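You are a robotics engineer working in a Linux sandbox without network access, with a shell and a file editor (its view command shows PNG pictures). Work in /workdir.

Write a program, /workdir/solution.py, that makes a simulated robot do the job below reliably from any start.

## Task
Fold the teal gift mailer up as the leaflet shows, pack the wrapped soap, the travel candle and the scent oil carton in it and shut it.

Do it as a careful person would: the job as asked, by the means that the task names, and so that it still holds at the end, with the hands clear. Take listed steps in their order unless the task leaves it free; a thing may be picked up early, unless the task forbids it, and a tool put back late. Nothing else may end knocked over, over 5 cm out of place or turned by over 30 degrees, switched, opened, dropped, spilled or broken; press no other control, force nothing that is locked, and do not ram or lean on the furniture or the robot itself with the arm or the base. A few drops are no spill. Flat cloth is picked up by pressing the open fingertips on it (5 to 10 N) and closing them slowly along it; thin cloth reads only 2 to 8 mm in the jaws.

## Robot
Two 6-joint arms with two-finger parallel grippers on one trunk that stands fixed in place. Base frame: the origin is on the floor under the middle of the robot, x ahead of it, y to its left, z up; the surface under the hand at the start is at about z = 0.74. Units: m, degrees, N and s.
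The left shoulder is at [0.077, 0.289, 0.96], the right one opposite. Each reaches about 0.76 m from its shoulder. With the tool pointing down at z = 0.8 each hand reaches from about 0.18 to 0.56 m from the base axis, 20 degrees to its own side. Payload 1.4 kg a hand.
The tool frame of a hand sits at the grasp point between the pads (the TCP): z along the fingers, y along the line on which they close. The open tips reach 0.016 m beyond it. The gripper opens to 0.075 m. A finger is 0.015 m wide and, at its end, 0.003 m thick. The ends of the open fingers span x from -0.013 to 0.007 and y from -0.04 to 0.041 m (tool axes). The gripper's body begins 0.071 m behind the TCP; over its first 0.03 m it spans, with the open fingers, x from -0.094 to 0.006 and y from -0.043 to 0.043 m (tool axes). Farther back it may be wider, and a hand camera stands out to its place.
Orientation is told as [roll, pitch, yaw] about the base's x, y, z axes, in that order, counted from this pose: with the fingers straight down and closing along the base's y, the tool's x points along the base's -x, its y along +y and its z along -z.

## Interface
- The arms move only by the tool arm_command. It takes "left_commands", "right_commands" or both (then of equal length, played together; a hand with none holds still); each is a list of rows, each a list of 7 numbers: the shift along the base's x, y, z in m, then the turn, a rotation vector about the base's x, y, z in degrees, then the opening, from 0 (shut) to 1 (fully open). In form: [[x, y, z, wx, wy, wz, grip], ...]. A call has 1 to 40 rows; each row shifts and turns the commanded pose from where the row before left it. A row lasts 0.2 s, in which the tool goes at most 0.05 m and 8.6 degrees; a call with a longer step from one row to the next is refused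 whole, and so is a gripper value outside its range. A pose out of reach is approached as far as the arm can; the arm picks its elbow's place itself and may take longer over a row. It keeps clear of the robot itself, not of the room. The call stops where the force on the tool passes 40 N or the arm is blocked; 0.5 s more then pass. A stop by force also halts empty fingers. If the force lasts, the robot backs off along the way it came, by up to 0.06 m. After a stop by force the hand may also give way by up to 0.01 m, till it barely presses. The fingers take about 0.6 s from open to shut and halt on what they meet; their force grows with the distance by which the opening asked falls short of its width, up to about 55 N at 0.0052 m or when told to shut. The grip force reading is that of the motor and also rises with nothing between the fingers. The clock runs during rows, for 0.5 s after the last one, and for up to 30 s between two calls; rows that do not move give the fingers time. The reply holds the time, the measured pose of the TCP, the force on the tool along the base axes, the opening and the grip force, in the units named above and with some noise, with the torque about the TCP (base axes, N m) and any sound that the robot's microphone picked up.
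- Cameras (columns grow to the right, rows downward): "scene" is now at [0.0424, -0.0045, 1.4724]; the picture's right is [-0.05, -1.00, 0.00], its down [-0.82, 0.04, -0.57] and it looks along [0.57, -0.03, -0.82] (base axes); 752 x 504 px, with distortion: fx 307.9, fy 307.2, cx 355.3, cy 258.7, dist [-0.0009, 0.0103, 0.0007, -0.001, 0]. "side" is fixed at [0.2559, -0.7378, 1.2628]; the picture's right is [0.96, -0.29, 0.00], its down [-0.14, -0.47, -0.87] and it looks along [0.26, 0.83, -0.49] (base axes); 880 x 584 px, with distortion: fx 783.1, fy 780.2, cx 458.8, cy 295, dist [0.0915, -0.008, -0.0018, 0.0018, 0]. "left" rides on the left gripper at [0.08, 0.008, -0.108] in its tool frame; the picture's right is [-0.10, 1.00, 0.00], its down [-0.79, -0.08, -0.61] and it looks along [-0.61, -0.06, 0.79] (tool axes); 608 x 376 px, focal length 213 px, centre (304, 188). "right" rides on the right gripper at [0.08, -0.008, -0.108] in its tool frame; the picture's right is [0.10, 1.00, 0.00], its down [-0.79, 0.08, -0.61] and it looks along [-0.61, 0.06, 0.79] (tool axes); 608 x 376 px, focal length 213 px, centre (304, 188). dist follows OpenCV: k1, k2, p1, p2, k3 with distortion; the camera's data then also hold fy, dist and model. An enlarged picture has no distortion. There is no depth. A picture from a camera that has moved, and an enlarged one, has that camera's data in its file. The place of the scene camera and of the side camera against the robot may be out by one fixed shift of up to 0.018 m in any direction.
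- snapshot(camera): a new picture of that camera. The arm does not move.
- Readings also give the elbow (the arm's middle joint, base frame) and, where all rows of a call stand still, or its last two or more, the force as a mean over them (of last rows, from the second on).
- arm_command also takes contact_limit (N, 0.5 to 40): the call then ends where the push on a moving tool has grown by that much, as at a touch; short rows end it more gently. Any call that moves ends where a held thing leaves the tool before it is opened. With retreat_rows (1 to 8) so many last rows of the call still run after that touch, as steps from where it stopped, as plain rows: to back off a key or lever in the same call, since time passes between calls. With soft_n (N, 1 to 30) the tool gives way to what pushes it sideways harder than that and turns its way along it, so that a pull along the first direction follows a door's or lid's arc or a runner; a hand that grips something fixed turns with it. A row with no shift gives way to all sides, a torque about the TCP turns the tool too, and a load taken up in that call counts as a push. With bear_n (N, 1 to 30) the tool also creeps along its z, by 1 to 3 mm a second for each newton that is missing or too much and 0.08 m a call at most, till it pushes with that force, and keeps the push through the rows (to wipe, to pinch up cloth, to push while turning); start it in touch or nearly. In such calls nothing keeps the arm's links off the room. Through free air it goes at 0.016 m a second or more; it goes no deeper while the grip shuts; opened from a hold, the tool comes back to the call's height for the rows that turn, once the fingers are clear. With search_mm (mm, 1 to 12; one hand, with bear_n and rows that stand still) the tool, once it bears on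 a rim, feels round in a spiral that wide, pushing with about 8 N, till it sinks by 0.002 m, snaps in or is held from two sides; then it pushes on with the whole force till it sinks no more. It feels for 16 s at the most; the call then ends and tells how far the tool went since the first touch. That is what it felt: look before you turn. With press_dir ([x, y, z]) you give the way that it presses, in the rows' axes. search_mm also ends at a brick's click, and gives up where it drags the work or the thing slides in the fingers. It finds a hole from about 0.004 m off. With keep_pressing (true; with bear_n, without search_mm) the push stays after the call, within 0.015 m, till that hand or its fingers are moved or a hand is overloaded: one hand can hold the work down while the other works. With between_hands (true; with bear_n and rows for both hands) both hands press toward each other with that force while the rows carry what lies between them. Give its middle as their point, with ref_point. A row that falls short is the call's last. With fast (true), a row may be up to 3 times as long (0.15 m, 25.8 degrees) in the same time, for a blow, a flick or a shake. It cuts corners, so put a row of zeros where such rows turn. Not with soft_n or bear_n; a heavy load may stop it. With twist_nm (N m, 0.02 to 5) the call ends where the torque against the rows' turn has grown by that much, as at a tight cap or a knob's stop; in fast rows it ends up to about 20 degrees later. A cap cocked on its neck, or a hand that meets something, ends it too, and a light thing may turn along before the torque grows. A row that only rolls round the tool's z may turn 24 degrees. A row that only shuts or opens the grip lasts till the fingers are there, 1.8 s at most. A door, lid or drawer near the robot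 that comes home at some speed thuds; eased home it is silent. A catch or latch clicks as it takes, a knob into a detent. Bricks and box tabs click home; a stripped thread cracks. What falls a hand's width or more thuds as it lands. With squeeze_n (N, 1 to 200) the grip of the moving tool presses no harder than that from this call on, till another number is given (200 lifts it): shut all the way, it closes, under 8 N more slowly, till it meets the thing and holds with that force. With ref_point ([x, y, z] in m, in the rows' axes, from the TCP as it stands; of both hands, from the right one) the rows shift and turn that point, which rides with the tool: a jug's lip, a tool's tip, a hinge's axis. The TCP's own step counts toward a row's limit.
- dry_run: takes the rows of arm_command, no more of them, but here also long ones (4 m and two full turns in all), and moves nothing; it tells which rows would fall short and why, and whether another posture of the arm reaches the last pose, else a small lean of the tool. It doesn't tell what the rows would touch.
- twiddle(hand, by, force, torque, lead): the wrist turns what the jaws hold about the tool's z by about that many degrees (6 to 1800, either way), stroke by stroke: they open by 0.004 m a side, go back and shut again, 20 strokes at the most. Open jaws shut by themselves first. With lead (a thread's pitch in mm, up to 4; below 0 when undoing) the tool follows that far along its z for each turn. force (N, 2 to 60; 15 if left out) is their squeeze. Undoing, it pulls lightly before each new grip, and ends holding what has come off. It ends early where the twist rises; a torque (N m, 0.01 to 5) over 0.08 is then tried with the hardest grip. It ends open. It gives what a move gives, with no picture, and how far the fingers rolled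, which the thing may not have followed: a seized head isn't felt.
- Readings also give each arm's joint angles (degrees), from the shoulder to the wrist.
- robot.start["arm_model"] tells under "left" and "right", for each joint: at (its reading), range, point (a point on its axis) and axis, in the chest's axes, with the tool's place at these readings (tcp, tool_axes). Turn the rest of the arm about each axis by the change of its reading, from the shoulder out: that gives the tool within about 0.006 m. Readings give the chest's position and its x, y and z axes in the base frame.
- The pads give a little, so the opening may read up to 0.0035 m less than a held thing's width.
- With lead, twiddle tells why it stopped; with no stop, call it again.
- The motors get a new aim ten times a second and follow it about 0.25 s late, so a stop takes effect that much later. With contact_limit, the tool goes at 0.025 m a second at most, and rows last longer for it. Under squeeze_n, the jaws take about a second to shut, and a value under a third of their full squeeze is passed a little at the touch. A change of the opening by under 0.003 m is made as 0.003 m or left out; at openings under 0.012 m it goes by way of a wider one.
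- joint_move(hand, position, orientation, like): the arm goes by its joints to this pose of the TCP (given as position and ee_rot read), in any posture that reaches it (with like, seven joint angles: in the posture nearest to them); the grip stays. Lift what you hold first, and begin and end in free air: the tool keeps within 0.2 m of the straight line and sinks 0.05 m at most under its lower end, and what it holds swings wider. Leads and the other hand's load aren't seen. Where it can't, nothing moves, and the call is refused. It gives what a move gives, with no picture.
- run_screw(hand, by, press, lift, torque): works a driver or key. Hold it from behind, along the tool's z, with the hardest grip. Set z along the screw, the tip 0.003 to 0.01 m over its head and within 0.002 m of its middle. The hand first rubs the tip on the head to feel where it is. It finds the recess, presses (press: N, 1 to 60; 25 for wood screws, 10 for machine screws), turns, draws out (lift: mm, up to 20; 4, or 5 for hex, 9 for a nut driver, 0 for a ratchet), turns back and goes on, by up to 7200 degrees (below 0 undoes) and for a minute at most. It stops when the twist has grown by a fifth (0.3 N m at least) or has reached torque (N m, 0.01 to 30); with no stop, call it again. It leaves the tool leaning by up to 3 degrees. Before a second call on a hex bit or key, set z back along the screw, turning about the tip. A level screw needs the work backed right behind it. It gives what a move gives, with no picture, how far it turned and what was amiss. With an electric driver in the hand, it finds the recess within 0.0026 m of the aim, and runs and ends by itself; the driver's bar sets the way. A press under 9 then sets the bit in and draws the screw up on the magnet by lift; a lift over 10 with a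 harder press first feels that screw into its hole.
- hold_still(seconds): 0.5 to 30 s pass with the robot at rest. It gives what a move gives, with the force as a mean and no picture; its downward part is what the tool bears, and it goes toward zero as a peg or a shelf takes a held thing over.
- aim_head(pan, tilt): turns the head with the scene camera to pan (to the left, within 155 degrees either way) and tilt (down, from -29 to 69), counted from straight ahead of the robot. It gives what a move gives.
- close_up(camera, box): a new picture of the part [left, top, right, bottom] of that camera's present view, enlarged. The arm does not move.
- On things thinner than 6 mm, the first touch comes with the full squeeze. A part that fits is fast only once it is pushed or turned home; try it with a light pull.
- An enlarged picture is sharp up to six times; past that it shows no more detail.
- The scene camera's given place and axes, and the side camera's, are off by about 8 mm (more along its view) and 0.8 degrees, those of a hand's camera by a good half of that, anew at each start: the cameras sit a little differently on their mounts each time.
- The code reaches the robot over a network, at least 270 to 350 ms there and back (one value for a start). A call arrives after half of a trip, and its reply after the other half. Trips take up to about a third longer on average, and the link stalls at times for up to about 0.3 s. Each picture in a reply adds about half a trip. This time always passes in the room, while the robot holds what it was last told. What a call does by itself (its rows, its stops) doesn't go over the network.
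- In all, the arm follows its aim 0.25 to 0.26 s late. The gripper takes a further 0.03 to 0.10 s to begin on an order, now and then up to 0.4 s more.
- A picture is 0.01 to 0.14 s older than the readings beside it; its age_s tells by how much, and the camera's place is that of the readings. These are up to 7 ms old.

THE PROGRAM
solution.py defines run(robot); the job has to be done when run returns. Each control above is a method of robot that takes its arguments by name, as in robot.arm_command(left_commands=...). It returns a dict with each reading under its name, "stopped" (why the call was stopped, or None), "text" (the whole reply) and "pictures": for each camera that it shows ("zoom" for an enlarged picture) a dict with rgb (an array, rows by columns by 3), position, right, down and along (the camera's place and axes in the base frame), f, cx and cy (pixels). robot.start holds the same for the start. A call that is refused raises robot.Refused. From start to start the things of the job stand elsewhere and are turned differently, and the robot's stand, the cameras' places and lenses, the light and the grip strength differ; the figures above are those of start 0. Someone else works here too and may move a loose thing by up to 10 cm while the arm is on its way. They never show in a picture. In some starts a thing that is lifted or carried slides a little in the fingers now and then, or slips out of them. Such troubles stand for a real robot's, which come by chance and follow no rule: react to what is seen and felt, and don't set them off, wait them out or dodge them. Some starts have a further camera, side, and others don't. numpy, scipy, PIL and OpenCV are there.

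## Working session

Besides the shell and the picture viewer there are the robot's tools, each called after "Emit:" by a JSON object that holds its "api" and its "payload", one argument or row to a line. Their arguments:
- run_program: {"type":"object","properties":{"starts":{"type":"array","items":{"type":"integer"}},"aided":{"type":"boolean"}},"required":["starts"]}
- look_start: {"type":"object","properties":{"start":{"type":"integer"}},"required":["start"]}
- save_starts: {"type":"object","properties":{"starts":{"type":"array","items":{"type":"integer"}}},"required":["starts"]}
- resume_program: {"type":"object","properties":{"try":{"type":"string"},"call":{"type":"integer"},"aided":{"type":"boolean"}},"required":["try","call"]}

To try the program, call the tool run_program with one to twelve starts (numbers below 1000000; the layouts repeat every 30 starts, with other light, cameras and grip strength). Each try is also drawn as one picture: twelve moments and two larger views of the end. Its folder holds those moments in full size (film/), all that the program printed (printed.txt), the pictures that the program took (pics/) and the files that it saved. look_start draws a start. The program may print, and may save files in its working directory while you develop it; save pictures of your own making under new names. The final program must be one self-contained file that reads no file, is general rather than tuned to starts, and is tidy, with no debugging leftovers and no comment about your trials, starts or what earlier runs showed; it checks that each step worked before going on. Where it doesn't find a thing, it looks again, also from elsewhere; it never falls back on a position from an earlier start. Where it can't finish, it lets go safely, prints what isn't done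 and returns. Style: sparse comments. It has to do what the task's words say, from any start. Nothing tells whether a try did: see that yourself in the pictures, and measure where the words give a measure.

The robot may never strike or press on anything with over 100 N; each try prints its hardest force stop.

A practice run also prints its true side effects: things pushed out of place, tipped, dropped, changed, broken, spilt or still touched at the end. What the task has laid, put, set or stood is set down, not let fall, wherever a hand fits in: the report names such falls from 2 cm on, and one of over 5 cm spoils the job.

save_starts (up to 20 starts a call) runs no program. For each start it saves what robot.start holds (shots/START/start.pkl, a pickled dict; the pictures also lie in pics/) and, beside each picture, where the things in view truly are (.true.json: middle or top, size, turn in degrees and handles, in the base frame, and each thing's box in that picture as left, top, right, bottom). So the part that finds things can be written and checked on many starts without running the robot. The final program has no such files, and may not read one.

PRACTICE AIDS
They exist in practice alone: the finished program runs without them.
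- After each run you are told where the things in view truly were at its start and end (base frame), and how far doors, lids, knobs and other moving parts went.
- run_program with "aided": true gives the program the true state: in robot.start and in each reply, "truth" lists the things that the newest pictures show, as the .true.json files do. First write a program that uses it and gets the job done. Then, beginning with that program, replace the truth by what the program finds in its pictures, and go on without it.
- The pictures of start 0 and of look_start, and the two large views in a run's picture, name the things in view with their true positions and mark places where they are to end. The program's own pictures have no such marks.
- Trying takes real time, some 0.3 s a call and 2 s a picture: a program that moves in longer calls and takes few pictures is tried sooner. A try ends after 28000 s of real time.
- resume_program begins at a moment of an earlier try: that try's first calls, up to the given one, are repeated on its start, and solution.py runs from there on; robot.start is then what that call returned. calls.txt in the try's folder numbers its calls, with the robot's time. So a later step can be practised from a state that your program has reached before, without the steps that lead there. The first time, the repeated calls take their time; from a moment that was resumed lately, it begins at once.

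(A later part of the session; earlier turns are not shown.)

```bash
cd /workdir && cat src/dev.py r.sh mk.sh fin.sh ed.py; diff <(sed -n '/def best_hand/,$p' src_ctx10/j.py) /dev/null | head -130
```

```text
# ======== dev harness
import pickle, os, glob, time
np.set_printoptions(suppress=True, precision=1, linewidth=220)
def say(*a): print(*[round(float(x),1) if isinstance(x,(float,np.floating)) else x for x in a])
class Counted:
    def __init__(s,robot,n=0): s._r=robot; s.start=robot.start; s.Refused=robot.Refused; s.n=n; s.truth={t['name']:t for t in robot.start.get('truth',[])}; s.clock=0; s.last={}
    def __getattr__(s,k):
        f=getattr(s._r,k)
        def g(**kw):
            s.n+=1; r=f(**kw); s.clock=r.get('clock',s.clock); s.last=r
            s.truth.update({t['name']:t for t in r.get('truth',[])})
            odd=[f'{a}: {v}'[:200] for a,v in r.items() if a not in ('stopped','text','clock','chest position','chest axes','head pan, tilt','truth','pictures') and not a.startswith(('left_','right_')) and 'joints allow' not in a and 'stops so far' not in a and not a.startswith('stopped')]
            pass
            if (odd or r.get('stopped')) and k not in('dry_run','snapshot','close_up'): print('  !',s.n,k,r.get('stopped'),odd)
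            return r
        return g
def plain(o): return {k:v for k,v in vars(o).items() if k not in('robot','hands','arms','scene','mailer','rgb','teal','card','colours','table','goods','last_look')}
def ck(j,name):
    st={k:v for k,v in j.hands.state.items() if k!='pictures'}
    pickle.dump(dict(n=j.robot.n,job=plain(j),hands={**plain(j.hands),'state':st,'goals':{s:vars(w) for s,w in j.hands.goals.items()}},arms={s:plain(a) for s,a in j.hands.arms.items()},scene=plain(j.scene),mailer=plain(j.mailer),table=plain(j.table),goods=[plain(g) for g in getattr(j,'goods',[])],truth=j.robot.truth),open(f'ck_{name}.pkl','wb'))
    print(f'== {name} call {j.robot.n} t={j.robot.clock:.0f}')
def new(cls,d): o=cls.__new__(cls); vars(o).update(d); return o
def resume(robot,cls,tr,name):
    d=pickle.load(open(f'/workdir/runs/{tr}/ck_{name}.pkl','rb')); r=Counted(robot,d['n']); r.truth={**d['truth'],**r.truth}
    j=new(cls,d['job']); j.robot=r; j.hands=new(Hands,d['hands']); j.hands.robot=r; vars(j.hands).setdefault('goals',{}); j.hands.arms={s:new(Arm,a) for s,a in d['arms'].items()}
    for a in j.hands.arms.values(): a.limits=np.maximum(a.range.T+[[2],[-2]],vec(-180,-180,STRAIGHT_ELBOW,-180,-180,-180))
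    j.hands.goals={s:new(Way,w) for s,w in j.hands.goals.items()}
    vars(j).setdefault('tabs',{1:0,-1:0}); vars(j).setdefault('pried',set()); j.scene=new(View,d['scene']); j.mailer=new(Mailer,d['mailer'])
    if 'table' in d: j.table=new(Table,d['table'])
    if d.get('goods'): j.goods=[new(Good,g) for g in d['goods']]
    return j
TN={'front':'front wall','back':'back wall','lid':'lid','tuck':'tuck flap'}
for _s in SIDES:
    for _a,_b in (('front ear','front ear'),('back ear','back ear'),('outer','outer wall'),('top','wall top'),('inner','inner wall'),('wing','lid wing')): TN[_a,_s]=NAME[_s]+' '+_b
def short(n): return n if isinstance(n,str) else NAME[n[1]][0].upper()+''.join(w[:2] for w in n[0].split())
def true_angles(j): return {k:j.robot.truth['teal gift mailer '+v]['now'] for k,v in TN.items() if 'teal gift mailer '+v in j.robot.truth}
def true_place(j):
    m=j.robot.truth['teal gift mailer']; return vec(1e3*m['centre'][0],1e3*m['centre'][1],m['yaw']+90)
def fmt(a): return ' '.join(f'{short(k)}={v:.0f}' for k,v in a.items() if abs(v)>1.6)
from scipy.spatial import cKDTree
def hand_cloud(gap):
    P=[]
    for s in np.r_[0:30:3,30:82:5]:
        x0=np.interp(s,[0,47,70],[-8,-48,-94]); y1=np.interp(s,[0,26,69],[2.2,7,24.5])
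        for x in np.linspace(x0,6.5,max(3,int((6.5-x0)/5))):
            for y in (0,y1): P+=[(x,gap/2+y,16-s),(x,-gap/2-y,16-s)]
    for s in (81,98,115):
        for x in np.linspace(-97,7,12):
            for y in np.linspace(-43,43,10): P.append((x,y,16-s))
    for s in range(115,270,12):
        for a in range(0,360,20): P.append((-44+(30 if s<210 else 42)*cos(a),(30 if s<210 else 42)*sin(a),16-s))
    for k in np.linspace(0,1,8): P+=[(7+70*k,y,16-112-25*k) for y in(-10,10)]
    for x in (72,92,112):
        for y in(-24,0,24):
            for s in(120,140,160): P.append((x,y,16-s))
    return np.array(P)-TIP
def cloud(w): return hand_cloud(w.gap)@w.rot.T+w.tip
def hand_gap(a,b): return cKDTree(cloud(a)).query(cloud(b))[0].min()
def panel_gaps(w,m,below=8,smin=0):
    C=cloud(w); C=C[-(C-w.tip)@w.rot[:,2]>=smin]; out={}
    for n,(R,t) in m.frames().items():
        p=PANELS[n]; L=(C-t)@R; d=np.hypot(np.maximum((L[:,:2]@p.normals.T-p.limits).max(1),0),np.maximum(abs(L[:,2]-CARD/2)-CARD/2,0))
        if d.min()<below: out[short(n)]=(round(float(d.min()),1),int(-(C[d.argmin()]-w.tip)@w.rot[:,2]))
    return out
def now(j,s): return Way(*j.hands.pose(s),j.hands.gap(s))
VERBOSE=[1]; SHOWN={}
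def news(j):
    a=true_angles(j); out={k:v for k,v in a.items() if abs(v-SHOWN.get(k,0))>0.8}; SHOWN.update(out)
    return ' '.join(f'{short(k)}={v:.0f}' for k,v in out.items())
def tr(j,tag,*sides,fresh=False):
    if not VERBOSE[0]: return
    m=j.mailer; h=j.hands; hg=hand_gap(*[Way(*h.told[s],h.gaps[s]) for s in SIDES])
    if fresh and j.robot.truth: j.picture_of(m)
    print(' ',tag,' '.join(f'{NAME[s][0]}:{m.local(h.tip(s)).round()} F{h.force(s)@m.rot}' for s in sides),'|',news(j),'|',true_place(j) if j.robot.truth and fresh else '',f'HANDS {hg:.0f}' if hg<40 else '')
def trace(j,tag,side,way):
    if VERBOSE[0]>1: tr(j,f'{tag} lag {(way.tip-j.hands.tip(side))@j.mailer.rot}',side,fresh=VERBOSE[0]>2)
def true_good(j,g):
    t=j.robot.truth[g.name]; off=j.offset
    g.foot=vec(1e3*t['centre'][0]+off[0],1e3*t['centre'][1]+off[1],1e3*t['foot_top_z'][0]); g.heading=t['yaw']+off[2]
STOP=[None]; CHEAT=[0]; TRIES=[99]
class Stop(Exception): pass
def dev_step(j,key,n):
    if n>=TRIES[0]: raise Stop()
    name=key[0]+''.join(c for c in key[1][:24] if c.isalpha() or c=='-')[:8]+str(n)
    if name==STOP[0]: ck(j,name); raise Stop()
    ck(j,name)
def fresh_angles(j):
    seen={t['name'] for t in j.robot.last.get('truth',[])}
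    return {k:v for k,v in true_angles(j).items() if 'teal gift mailer '+TN[k] in seen}
def dev_keep(j,view,m,before,creases):
    d=dict(view=plain(view),rgb=view.rgb.astype('uint8'),place=m.place.copy(),prior=dict(m.angles),before=dict(before.angles),creases=creases)
    if j.robot.truth: d.update(true=true_angles(j),fresh=list(fresh_angles(j)),true_place=true_place(j))
    pickle.dump(d,open(f'look_{j.robot.n:03d}.pkl','wb'))
SEEN={}
def dev_seen(j,m,view,share,count):
    ch={k:v for k,v in m.angles.items() if abs(v-SEEN.get(k,0))>2.5}; SEEN.update(ch)
    out=f'  look {j.robot.n} {m.place} {share:.2f}/{count} '+' '.join(f'{short(k)}={v:.0f}' for k,v in ch.items())
    if j.robot.truth:
        ta=fresh_angles(j); bad={k:v for k,v in ta.items() if abs(v-m.angles[k])>3}
        out+=f' | off {m.place-true_place(j)} '+' '.join(f'{short(k)} {m.angles[k]:.0f}!={v:.0f}' for k,v in bad.items())
        if CHEAT[0]: m.angles.update({k:v for k,v in ta.items() if abs(v-m.angles[k])>CHEAT[0]})
    print(out)
def skeleton(j,s,w):
    a=j.hands.arms[s]; q=a.aim(w)[0]; _,_,J,P=a.true(q); ax=J[3:].T
    seg=[(P[2]+30*EZ,P[3]),(P[3]-25*ax[3],P[3]+25*ax[3]),(P[3],P[4]),(P[4]-40*ax[4],P[4]+25*ax[4]),(P[5],w.tip+w.rot@vec(-42,0,-125))]
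    return np.vstack([np.linspace(p,r,10) for p,r in seg])
def arm_gap(j,wl,wr):
    A,B=skeleton(j,LEFT,wl),skeleton(j,RIGHT,wr); D=np.linalg.norm(A[:,None]-B[None],axis=2)-76; i,k=np.unravel_index(D.argmin(),D.shape)
    x=min(cKDTree(A).query(cloud(wr))[0].min(),cKDTree(B).query(cloud(wl))[0].min())-38
    return f'{D.min():.0f}({i/10:.1f},{k/10:.1f})/{x:.0f}/{hand_gap(wl,wr):.0f}'
def wrist_gaps(j,s,w,m,below=20):
    C=skeleton(j,s,w)[10:40]; out={}
    for n,(R,t) in m.frames().items():
        p=PANELS[n]; L=(C-t)@R; d=np.hypot(np.maximum((L[:,:2]@p.normals.T-p.limits).max(1),0),abs(L[:,2]))-38
        if d.min()<below: out['w'+short(n)]=round(float(d.min()))
    return out
def goods_truth(j): return {n:t for n,t in j.robot.truth.items() if 'mailer ' not in n}
def dev_found(j,v,missing):
    pickle.dump(dict(view=plain(v),rgb=v.rgb.astype('uint8'),truth=goods_truth(j),place=j.mailer.place),open(f'goods_{j.robot.n:03d}.pkl','wb'))
    out=[]
    for g in j.goods:
        if g in missing: out.append('MISSING'); continue
        t=j.robot.truth.get(g.name); o=f'{j.mailer.local(g.foot).round()}/{wrap(g.heading-j.mailer.place[2],180):.0f}'
        if t:
            tm=Mailer(true_place(j)); o+=f" err{(j.mailer.local(g.foot)-tm.local(vec(*(1e3*np.array(t['centre'][:2])),1e3*t['foot_top_z'][0]))).round()}"+(f" TILT{t['tilt']}" if t['tilt']>3 else '')
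        out.append(o)
    print('  goods',*out)
def dev_hand(j,g):
    v=j.hand_view(RIGHT)
    pickle.dump(dict(view=plain(v),rgb=v.rgb.astype('uint8'),truth=goods_truth(j),good=plain(g)),open(f'hand_{j.robot.n:03d}.pkl','wb'))
def dev_film(j):
    try: j.robot.snapshot(camera='side')
    except Exception as e: pass

def dev_end(j):
    if j.mailer is not None: ck(j,'end')
    if j.robot.truth: print('END',fmt(true_angles(j)))
# usage: sh r.sh TRY CKNAME 'python statements before work' 'steps'
sh mk.sh <<F
def run(robot):
    j=resume(robot,Job,'$1','$2')
    $3
    try: j.look(j.mailer); ${4:-j.work(j.folding_steps); j.work(j.packing_steps); j.work(j.closing_steps)}
    except GiveUp as e: print('GIVEUP',e)
    except Stop: return
    dev_end(j)
F
cd /workdir; cat $(ls src/?.py) src/dev.py - > solution.py; python3 -m py_compile solution.py && echo built
cd /workdir; cat src/?.py | grep -v '# dev$' | sed 's/except Halted as why:$/except Halted:/' | python3 -c "
import sys,re
s=sys.stdin.read(); s=re.sub(r'\n+(# -{20,})',r'\n\n\n\1',s); print(s.rstrip())" > solution.py; python3 -m py_compile solution.py && echo final built; python3 -m pyflakes solution.py 2>/dev/null
def sub(f,a,b,n=1):
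    s=open('/workdir/src/'+f).read(); assert s.count(a)>=1,(f,a); open('/workdir/src/'+f,'w').write(s.replace(a,b) if n==0 else s.replace(a,b,n))
def cut(f,a,b,new):
    s=open('/workdir/src/'+f).read(); i=s.index(a); k=s.index(b,i) if b else len(s); open('/workdir/src/'+f,'w').write(s[:i]+new+s[k:])
1,99d0
<     def best_hand(self, asides, ways):
<         """The hand, and its lean to its own side, that get through ways(lean) most easily."""
<         return max(((side, side * aside) for side in SIDES for aside in asides),
<                    key=lambda option: min(*map(self.hands.arms[option[0]].margin, ways(option[1])), 20 - abs(option[1]) / 6))
< 
<     def on_tuck(self, lid, angle, aside, gap=0.0, push=0.0):
<         """Jaws astride the tuck flap, come from its free edge."""
<         m, side = self.mailer, np.sign(aside)
<         axes, shift = m.folded({'lid': lid, 'tuck': angle}).frames()['tuck']
<         rot = axes @ turn(EY, 90) @ posture(0, aside, -90 * side)
<         return Way(axes @ vec(226.3, 25 * side, CARD / 2) + shift, rot, gap,
<                    m.way((push + moment('lid', -lid, 0)) / 104, 0, 0), m.way(0, -push, 0))
< 
<     def fold_tuck(self, peak=112, back=-28):
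<         """Crease the tuck flap, bending the lid back as far as the wrist needs it."""
<         m, hands, lid, rest = self.mailer, self.hands, self.mailer.angles['lid'], self.mailer.angles['tuck']
<         side, aside = self.best_hand((30, 42, 54), lambda a: [self.on_tuck(lid, rest, a), self.on_tuck(back, peak, a, push=160)])
<         after = max(rest, rest_after(peak))
<         self.steady_box(-side)
<         around = self.on_tuck(lid, rest, aside, gap=60)
<         self.travel(side, around.but(m.way(0, 85 * side, 5)), height=150)
<         hands.move({side: around}, step=15)
<         hands.move({side: self.on_tuck(lid, rest, aside)}, squeeze_n=30, rest=5)
<         tr(self, f'astride {hands.gap(side):.1f}', side, -side, fresh=True)  # dev
<         if not 1 < hands.gap(side) < 6:
<             raise Halted('the tuck flap is not in the jaws')
<         for b, a in np.linspace((lid, rest), (back, peak), 6)[1:]:
<             hands.move({side: self.on_tuck(b, a, aside, push=moment('tuck', a, rest))}, step=12)
<         tr(self, f'tuck {hands.gap(side):.1f}', side, fresh=True)  # dev
<         hands.move({side: [self.on_tuck(b, a, aside, push=moment('tuck', a, after))
<                            for b, a in np.linspace((back, peak), (-14, after), 4)]}, step=12)
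<         around = self.on_tuck(-14, after, aside, gap=40)
<         hands.move({side: [around] * 3 + [around.but(m.way(0, 100 * side, 5))]}, step=15, squeeze_n=200)
<         self.withdraw(-side)
<         m.angles.update(lid=-10, tuck=after)
< 
<     def over_corner(self, lid, tuck, rest, aside):
<         """One fingertip on the tuck flap and the other on the lid."""
<         m = self.mailer
<         shape, rot = m.folded({'lid': lid, 'tuck': tuck}), m.rot @ posture(8, aside, -90 * np.sign(aside))
<         reach = np.interp(lid, (50, 72), (35, 22))
<         front = behind(shape, 'tuck', (212.3 + reach, 0), rot, moment('tuck', tuck, rest) / reach)
<         across, (axes, shift) = rot[:, 1] * np.sign(rot[:, 1] @ m.way(1, 0, 0)), shape.frames()['lid']
<         lever = front.tip - axes @ vec(108.7, 0, 0) - shift
<         gap = (lever @ axes[:, 2] + jut(rot, axes[:, 2])) / -(across @ axes[:, 2])
<         gap = min(58, gap) + np.interp(tuck, (82, 107), (16, 0))
<         lacking = moment('lid', lid, 0) + np.cross(lever, front.force) @ axes[:, 1]
<         return front.but(across * gap / 2, gap=gap,
<                          force=front.force + max(0, lacking) / ((lever + gap * across) @ axes[:, 0]) * axes[:, 2])
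< 
<     def on_lid(self, side, lid, force=0.0):
<         m = self.mailer
<         rot = self.stance(side, [(back, 30 * side) for back in (10, 20, 30)], (-26, 60 * side), 12, 57)
<         return behind(m.folded({'lid': lid}), 'lid', (189, 60 * side), rot, force)
< 
<     def press_home(self, side):
<         self.hands.move({side: [self.on_lid(side, 91, force) for force in (6, 10, 14)]}, step=8, rest=1)
<         tr(self, f'pressed {self.hands.tip(side)[2] - self.on_lid(side, 91).tip[2]:.1f}', side, fresh=True)  # dev
<         self.lid_down = self.hands.tip(side)[2] < self.on_lid(side, 86).tip[2]
<         self.withdraw(side)
<         self.mailer.angles.update(lid=90, tuck=88)
< 
<     def tuck_in(self):
<         """Bring the lid down with the tuck flap bent in, so that it passes inside the front wall."""
<         m, hands, first, rest = self.mailer, self.hands, self.mailer.angles['lid'], min(self.mailer.angles['tuck'], 70)
<         side, aside = self.best_hand((36, 45), lambda a: [self.over_corner(*step, rest, a) for step in TUCKING[::2]])
<         say('   tuck_in', side, aside)  # dev
<         self.steady_box(-side)
<         start = self.over_corner(first, rest, rest, aside).but(force=0 * EZ)
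<         self.travel(side, start.but(15 * EZ), height=200)
<         ways = [self.over_corner(max(lid, min(first, 52)), tuck, rest, aside) for lid, tuck in TUCKING]
<         if self.follow(side, ways, 3.5) > 16:
<             self.catching = SIDES
<             raise Halted('the lid does not go down')
<         # The other hand takes over, as the finger on the tuck flap is now in the lid's way.
<         self.lift_off(-side, height=65)
<         hands.move({-side: [self.on_lid(-side, 48), self.on_lid(-side, 62), self.on_lid(-side, 72, 3)]}, step=12, rest=1)
<         tr(self, 'taken over', side, -side, fresh=True)  # dev
<         free = Way(*hands.pose(side), FULL_GAP).but(m.way(-8, 0, 0))
<         hands.move({side: [free, free.but(-70 * free.rot[:, 2])]}, step=15)
<         tr(self, 'let go', side, -side, fresh=True)  # dev
<         self.press_home(-side)
< 
<     def press_lid(self):
<         self.travel(LEFT, self.on_lid(LEFT, self.mailer.angles['lid'] - 15), height=130)
<         self.press_home(LEFT)
< 
<     def look_at_lid(self):
<         """From above, a shut lid has the outline of a half open one, so the right hand looks at it from aside."""
<         m = self.mailer
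<         poses = [m.rot @ slant(RIGHT, toward, rise) for rise in (26, 34) for toward in (35, 20, 50)]
<         self.travel(RIGHT, self.easiest(RIGHT, [Way(m.at(0, 0, 60) - rot @ vec(-20, 0, 210), rot, FULL_GAP)
<                                                 for rot in poses], lambda way: [way]), height=150)
<         view = self.hand_view(RIGHT)
<         self.park(RIGHT)
<         dev_keep(self, view, m, m, ['lid', 'tuck'])  # dev
<         m.angles['lid'], m.angles['tuck'] = read_lid(m, view)
<         say('  lid', m.angles['lid'], m.angles['tuck'])  # dev
< 
```

```bash
cd /workdir && cat runs/076_start6/printed.txt | cut -c1-220 | tail -50; cat t22.py | head -60
```

```text
  look 429 [418.6 200.7   1.5] 0.74/259 front=88 back=88 lid=-4 tuck=53 Lfrea=90 Lbaea=90 Lou=90 Lto=80 Lin=100 Lwi=90 Rfrea=90 Rbaea=90 Rou=90 Rto=80 Rin=100 Rwi=96 | off [-9.4 17.7  0.5] Lto 80!=86 Lin 100!=94
== crease_lid1 call 429 t=0
  landed 1.4 r:[-11. -89.  62.] F[ 0.5  0.7 -1.4] | front=90 back=89 lid=-6 tuck=54 Lfrea=90 Lbaea=90 Lou=90 Lto=86 Lin=94 Lwi=91 Rfrea=90 Rbaea=90 Rou=90 Rto=84 Rin=96 Rwi=97 |  
  bearing r:[-12. -86.  62.] F[ -0.9  -1.6 -20.2] |  |  
    gap 0 extra [0.3 0.1 0.4] lag [4.1 1.4 6.2] l:[ 37. -23. 130.] F[-1.9  0.7  1.2] | back=91 lid=17 | [428. 183.   1.] 
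    gap 0 extra [0.6 0.2 0.8] lag [4.1 1.4 5.5] l:[ 37. -23. 131.] F[-1.4  0.6  1.5] |  | [428. 183.   1.] 
    gap 0 extra [0.8 0.3 1.1] lag [2.7 1.6 4. ] l:[ 39. -24. 132.] F[-1.6  0.8  1.7] | lid=16 | [428. 183.   1.] 
    gap 0 extra [0.4 0.4 1.2] lag [-5.2  1.5  1.1] l:[ 28. -24. 130.] F[-2.2  1.1  1.3] | lid=22 | [428. 183.   1.] 
    gap 0 extra [-0.6  0.5  0.8] lag [-14.2   1.5  -5.6] l:[ 20. -24. 128.] F[-3.2  0.8 -0. ] | lid=27 | [428. 183.   1.] 
    gap 0 extra [-1.1  0.6  0.6] lag [-7.7  1.3 -2.3] l:[ 14. -23. 125.] F[-3.6  1.   0.1] | lid=32 | [428. 183.   1.] 
    gap 0 extra [-1.3  0.6  0.7] lag [-1.8 -0.   0.7] l:[  8. -22. 122.] F[-3.4  0.7  0. ] | lid=38 | [428. 183.   1.] 
    gap 0 extra [-0.9  0.6  1. ] lag [ 5.  -0.5  4.7] l:[-13. -22. 105.] F[-2.4  0.9  0.4] | lid=60 | [428. 183.   1.] 
    gap 0 extra [-0.3  0.5  1.4] lag [ 8.5 -0.4  5.3] l:[-17. -22. 104.] F[-1.6  0.8  0.7] |  | [428. 183.   1.] 
    gap 0 extra [0.2 0.6 1.7] lag [7.1 0.4 4.5] l:[-16. -22. 105.] F[-1.2  0.9  0.9] |  | [428. 183.   1.] 
    gap 0 extra [-0.2  0.7  1.6] lag [-5.2  1.7 -1.1] l:[-14. -24.  95.] F[-1.2  1.   0.1] | lid=66 | [428. 183.   1.] 
    gap 0 extra [-0.3  0.7  1.6] lag [-1.5  0.8  0.5] l:[-18. -23.  93.] F[-1.3  1.   0.1] | lid=68 | [428. 183.   1.] 
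    gap 0 extra [-0.6  0.8  1.4] lag [-4.3  1.3 -3.8] l:[-22. -23.  79.] F[-0.5  0.3 -1.6] | lid=80 | [428. 183.   1.] 
    gap 0 extra [-0.8  0.9  1.3] lag [-3.7  1.4 -1.6] l:[-23. -23.  77.] F[-1.4  1.1 -0.6] | lid=81 | [428. 183.   1.] 
  look 468 [418.2 198.4   0.6] 0.62/156 lid=51 tuck=48 Lwi=69 | off [-8.8 17.4  0.6] lid 51!=46 tuck 48!=54 Lto 80!=86 Lin 100!=94 Lwi 69!=91
  lid 48.4 55.9
== tuck_in1 call 472 t=1070
  landed 1.2 r:[-11. -89.  62.] F[ 0.4  0.7 -1.3] | lid=46 |  
  bearing r:[-12. -86.  61.] F[ -1.   -1.8 -20. ] |  |  
   confirm 113.5
    gap 62 extra [ 0. -0. -0.] lag [ 0.  -0.2 -0.3] l:[-27. -22. 130.] F[ 1.5 -0.5 -0.6] | lid=51 tuck=62 | [427. 181.   0.] 
    gap 59 extra [ 0.  -0.1  0.1] lag [ 0.5 -1.1  2.5] l:[-27. -21. 120.] F[ 2.6  0.1 -0.3] | lid=54 tuck=78 | [427. 181.   0.] 
    gap 55 extra [-0.2 -0.   0. ] lag [-3.2  0.6 -1.5] l:[-21. -23. 118.] F[ 3.5  0.2 -0.3] | lid=68 tuck=57 | [427. 181.   0.] 
    gap 52 extra [ 0.2 -0.   0.3] lag [5.6 0.4 3.9] l:[-26. -22. 107.] F[ 5.4 -0.4 -1.4] | lid=74 | [428. 181.   0.] 
    gap 52 extra [0.5 0.  0.5] lag [5.6 0.4 4.2] l:[-26. -22. 107.] F[ 5.4 -0.1 -0.9] |  | [428. 181.   0.] 
    gap 52 extra [0.7 0.  0.7] lag [2.6 0.3 2.3] l:[-23. -22. 109.] F[ 5.   0.2 -0.4] | back=88 tuck=55 Rto=85 | [428. 181.   0.] 
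    gap 49 extra [-0.9 -0.  -0.5] lag [-26.   -0.5 -19.8] l:[ 12. -21. 126.] F[-0.2  1.5  1.6] | back=90 lid=54 Rto=86 | [429. 180.   0.] 
    gap 49 extra [-2.2 -0.2 -1.3] lag [-22.5  -3.7 -12.9] l:[  8. -18. 119.] F[-3.   1.8  2. ] | back=91 lid=59 | [429. 180.   0.] 
    gap 49 extra [-3.  -0.5 -1.6] lag [-14.9  -4.6  -5.7] l:[  1. -17. 112.] F[-2.9  1.1  1.3] | lid=66 | [429. 180.   0.] 
   HALTED the tuck flap does not follow
  look 501 [418.1 195.5  -0.8] 0.53/145  | off [-9.9 17.5  0.2] lid 51!=46 tuck 49!=55 Lto 80!=86 Lin 100!=94 Lwi 68!=91
  lid 47.8 56.9
from mock import *
import off
for p in ((400,56,1),(410,85,0),(428,183,1),(440,60,0),(395,120,8)):
    j=mock(p,{**BOX,('wing',1):96,('wing',-1):96,'tuck':56,'lid':-5}); m=j.mailer; do(j,'cr',j.crease_lid); do(j,'in',j.tuck_in); do(j,'pr',j.press_lid); g={}
    for tag,k,w,o in j.hands.log:
        wl,wr=(w,o) if k==1 else (o,w); d=hand_gap(wl,wr)
        if d<g.get(tag,(999,))[0]: g[tag]=(round(d),arm_gap(j,wl,wr),j.mailer.local(wl.tip).round(),j.mailer.local(wr.tip).round())
    print(p,{k:(round(v[0]),*v[1:]) for k,v in worst(j).items()},g['in'])
j=mock((410,85,0),{**BOX,('wing',1):96,('wing',-1):96,'tuck':56,'lid':43}); m=j.mailer
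def tips(w): return [m.local(w.tip+s*(w.gap/2+1.5)*w.rot[:,1]).round() for s in (-1,1)]
for L,T in [(42,56),(46,76),(46,90),(46,104),(46,118)]+TUCKING:
    w=j.on_tuck_face(L,T); print(L,T,*tips(w),w.force,round(j.hands.arms[1].margin(w)),panel_gaps(w,m.folded({'lid':L,'tuck':T}),12))
for L,T in [(72,103),(76,100),(80,97),(91,88)]:
    w=j.on_lid(L,5); print(L,T,*tips(w),round(j.hands.arms[1].margin(w)),panel_gaps(w,m.folded({'lid':L,'tuck':T}),12))
```

```bash
cd /workdir && grep -n "tuck_in\|pressed\|taken over\|let go\|gap .*extra\|HALTED\|  lid " runs/063_start6/printed.txt runs/063_start0/printed.txt runs/063_start26/printed.txt | cut -c1-230 | tail -60
```

```text
runs/063_start6/printed.txt:40:   HALTED the side panel has not come along
runs/063_start6/printed.txt:82:   HALTED row 15 (row 15: the arm would meet the robot's body; short by 0.004 m and 1.0 degrees)
runs/063_start6/printed.txt:136:== tuck_in1 call 428 t=1006
runs/063_start6/printed.txt:137:   tuck_in 1 36
runs/063_start6/printed.txt:140:   HALTED the lid does not go down
runs/063_start6/printed.txt:153:== tuck_in2 call 476 t=1108
runs/063_start6/printed.txt:154:   tuck_in 1 36
runs/063_start6/printed.txt:161:  lid 38.3 70.0
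runs/063_start6/printed.txt:162:== tuck_in3 call 512 t=1169
runs/063_start6/printed.txt:163:   tuck_in 1 36
runs/063_start6/printed.txt:170:  lid 89.1 92
runs/063_start6/printed.txt:173:  lid 89.5 92
runs/063_start0/printed.txt:90:   HALTED the scent oil carton has moved
runs/063_start0/printed.txt:124:== tuck_in1 call 403 t=910
runs/063_start0/printed.txt:125:   tuck_in 1 36
runs/063_start0/printed.txt:128:   HALTED the lid does not go down
runs/063_start0/printed.txt:143:== tuck_in2 call 463 t=1028
runs/063_start0/printed.txt:144:   tuck_in 1 36
runs/063_start0/printed.txt:151:  lid 85.2 92
runs/063_start0/printed.txt:156:  lid 84.9 92
runs/063_start26/printed.txt:82:   HALTED the travel candle has moved
runs/063_start26/printed.txt:143:== tuck_in1 call 431 t=959
runs/063_start26/printed.txt:144:   tuck_in 1 36
runs/063_start26/printed.txt:154:  lid 75.4 72.8
runs/063_start26/printed.txt:159:  lid 90.6 88
```

```bash
cd /workdir && for s in 0 6 26; do echo "--- $s"; sed -n '/== tuck_in1/,$p' runs/063_start$s/printed.txt | cut -c1-200 | grep -v "landed\|bearing"; done; ls runs/063_start6 | head -30
```

```text
--- 0
== tuck_in1 call 403 t=910
   tuck_in 1 36
   HALTED the lid does not go down
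  ! 422 arm_command stopped in row 4 (left hand): the held thing left the tool; the commanded pose is now the measured one []
  look 427 [414.7  90.1   5.2] 0.66/202 lid=8 | off [12.7 20.1  0.2] lid 8!=3
== fold_wing-2 call 427 t=956
   posture (28, 30) 0.1
  peak r:[ 53. -47. 104.] F[ 0.4 -1.   1.3] l:[-13.  88.  63.] F[ -0.1   0.8 -15.9] | lid=-3 Rwi=172 | [406.  67.   3.] 
  look 446 [418.3  87.4   4.1] 0.62/200 lid=2 tuck=56 Rwi=100 | off [12.3 20.4  1.1] 
== fold_wing2 call 446 t=992
  peak l:[ 58.  49. 107.] F[ 3.6 -1.3 -1.2] r:[ -9. -88.  64.] F[  0.1   0.1 -17.3] | lid=-8 Lwi=172 | [406.  67.   3.] 
  look 463 [418.4  87.4   4. ] 0.66/214 Lwi=98 | off [12.4 20.4  1. ] 
== tuck_in2 call 463 t=1028
   tuck_in 1 36
  (74, 4, 6) l:[-18.   1.  66.] F[-2.4  0.3 -3.2] | back=91 lid=80 tuck=98 | [406.  67.   3.] 
  (78, -5, 7) l:[-18.   6.  68.] F[-2.4 -0.  -4.7] | lid=82 tuck=97 | [406.  67.   3.] 
  (85, -6, 8) l:[-19.   6.  64.] F[-1.7  0.  -5.6] | front=89 lid=91 tuck=88 | [406.  67.   3.] 
  look 493 [418.1  87.5   4.1] 0.50/157 lid=37 tuck=67 | off [12.1 20.5  1.1] lid 37!=91 tuck 67!=88
  lid 85.2 92
== press_lid1 call 497 t=1085
  look 503 [417.9  87.3   4.1] 0.41/128 tuck=61 | off [11.9 20.3  1.1] lid 37!=91 tuck 61!=88
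  look 505 [417.9  87.4   4.1] 0.44/138 tuck=68 | off [11.9 20.4  1.1] lid 37!=91 tuck 68!=88
  look 507 [417.9  87.3   4.1] 0.40/127 tuck=63 | off [11.9 20.3  1.1] lid 37!=91 tuck 63!=88
  lid 84.9 92
The mailer is folded, packed and shut.
== end call 511 t=1109
END front=89 back=91 lid=91 tuck=88 Lfrea=90 Lbaea=90 Lou=90 Lto=80 Lin=100 Lwi=99 Rfrea=90 Rbaea=90 Rou=90 Rto=81 Rin=98 Rwi=100
--- 6
== tuck_in1 call 428 t=1006
   tuck_in 1 36
   HALTED the lid does not go down
  look 442 [418.6 200.8   1.5] 0.69/233 lid=4 | off [-9.4 17.8  0.5] lid 4!=-0 Lto 80!=86 Lin 100!=94
== fold_wing-2 call 442 t=1038
  peak r:[ 57. -48. 108.] F[ 2.2  0.7 -0.8] l:[-9. 87. 65.] F[  0.2   0.4 -17. ] | lid=-8 Rwi=172 | [428. 183.   1.] 
  look 459 [418.9 200.5   1.5] 0.74/259 lid=-1 Rwi=99 | off [-9.1 17.5  0.5] Lto 80!=86 Lin 100!=94
== fold_wing2 call 459 t=1072
  peak l:[ 61.  49. 106.] F[ 1.9 -0.1 -1. ] r:[-10. -85.  63.] F[ -0.8  -1.3 -15.2] | lid=-11 Lwi=172 | [429. 183.   1.] 
  look 476 [419.1 200.4   1.3] 0.74/257 Lwi=98 | off [-9.9 17.4  0.3] Lto 80!=86 Lin 100!=94
== tuck_in2 call 476 t=1108
   tuck_in 1 36
  (74, 4, 6) l:[-7.  1. 72.] F[-3.2 -0.4 -4.7] | back=91 lid=62 tuck=116 | [429. 183.   1.] 
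  (78, -5, 7) l:[-7.  4. 77.] F[-2.6 -1.1 -7.4] | lid=61 | [429. 183.   1.] 
  (85, -6, 8) l:[-7.  5. 77.] F[ -1.6  -1.8 -10.4] |  | [429. 183.   1.] 
  look 508 [419.3 200.4   1.5] 0.60/157 lid=37 tuck=68 | off [-9.7 17.4  0.5] Lto 80!=86 Lin 100!=94
  lid 38.3 70.0
== tuck_in3 call 512 t=1169
   tuck_in 1 36
  (74, 4, 6) l:[-9.  1. 72.] F[-3.  -0.4 -4.9] | lid=70 tuck=103 Rin=95 | [436. 182.  -2.] 
  (78, -5, 7) l:[-11.   6.  68.] F[-3.  -0.2 -4.1] | lid=86 tuck=94 | [436. 182.  -2.] 
  (85, -6, 8) l:[-11.   6.  65.] F[-2.2 -0.3 -5.5] | lid=91 tuck=88 | [436. 182.  -2.] 
  look 544 [426.2 199.1  -2.2] 0.58/164 tuck=77 | off [-9.8 17.1 -0.2] back 88!=91 lid 37!=91 tuck 77!=88 Lto 80!=86 Lin 100!=94
  lid 89.1 92
== press_lid1 call 548 t=1228
  look 554 [426.3 199.1  -2.2] 0.59/159  | off [-9.7 17.1 -0.2] back 88!=91 lid 37!=91 tuck 79!=88 Lto 80!=86 Lin 100!=94
  lid 89.5 92
The mailer is folded, packed and shut.
== end call 558 t=1249
END front=89 back=91 lid=91 tuck=88 Lfrea=90 Lbaea=90 Lou=90 Lto=86 Lin=94 Lwi=98 Rfrea=90 Rbaea=90 Rou=90 Rto=84 Rin=95 Rwi=100
--- 26
== tuck_in1 call 431 t=959
   tuck_in 1 36
  (74, 4, 6) l:[-11.   2.  72.] F[-2.8 -0.7 -5.1] | back=91 lid=66 tuck=106 | [409.  84.  -1.] 
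  (78, -5, 7) l:[-12.   4.  75.] F[-2.5 -0.9 -7.2] | lid=68 tuck=103 | [409.  84.  -1.] 
  (85, -6, 8) l:[-12.   5.  73.] F[-1.6 -1.4 -9.2] | lid=72 tuck=102 | [409.  84.  -1.] 
  look 459 [422.5  72.8  -1.2] 0.44/87 lid=40 tuck=85 | off [ 13.5 -11.2  -0.2] lid 40!=72 tuck 85!=102 Lto 80!=86 Lin 100!=94
  look 461 [422.6  72.8  -1.2] 0.43/87 tuck=-13 | off [ 13.6 -11.2  -0.2] lid 39!=72 tuck -13!=102 Lto 80!=86 Lin 100!=94
  look 463 [406.4  86.  -41. ] 0.07/18 lid=65 tuck=75 | off [ -2.6   2.  -40. ] lid 65!=72 tuck 75!=102 Lto 80!=86 Lin 100!=94
  look 465 [422.5  72.8  -1.2] 0.47/85 lid=38 tuck=-9 | off [ 13.5 -11.2  -0.2] lid 38!=72 tuck -9!=102 Lto 80!=86 Lin 100!=94
  lid 75.4 72.8
== press_lid1 call 469 t=1021
  look 475 [422.9  71.6  -1.1] 0.45/107 tuck=71 | off [ 12.9 -11.4  -0.1] lid 37!=92 tuck 71!=88 Lto 80!=86 Lin 100!=94
  look 477 [422.9  71.6  -1.1] 0.44/105  | off [ 12.9 -11.4  -0.1] lid 37!=92 tuck 73!=88 Lto 80!=86 Lin 100!=94
  look 479 [421.3  71.7  -1.1] 0.37/101 lid=66 tuck=6 | off [ 11.3 -11.3  -0.1] lid 66!=92 tuck 6!=88 Lto 80!=86 Lin 100!=94
  lid 90.6 88
The mailer is folded, packed and shut.
== end call 483 t=1046
END front=89 back=91 lid=92 tuck=88 Lfrea=90 Lbaea=90 Lou=90 Lto=86 Lin=94 Lwi=96 Rfrea=90 Rbaea=90 Rou=90 Rto=80 Rin=99 Rwi=97
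calls.txt
ck_end.pkl
ck_fold_back1.pkl
ck_fold_ears-1.pkl
ck_fold_ears1.pkl
ck_fold_ears2.pkl
ck_fold_front1.pkl
ck_fold_tuck1.pkl
ck_fold_wing-1.pkl
ck_fold_wing-2.pkl
ck_fold_wing1.pkl
ck_fold_wing2.pkl
ck_packscentoil1.pkl
ck_packtravelca1.pkl
ck_packwrappeds1.pkl
ck_press_lid1.pkl
ck_pry_front1.pkl
ck_pry_front2.pkl
ck_pry_side-1.pkl
ck_pry_side-2.pkl
ck_pry_side1.pkl
ck_pry_side2.pkl
ck_pry_side3.pkl
ck_raise_back1.pkl
ck_roll_side-1.pkl
ck_roll_side-2.pkl
ck_roll_side1.pkl
ck_slide1.pkl
ck_slide2.pkl
ck_square_walls1.pkl
```

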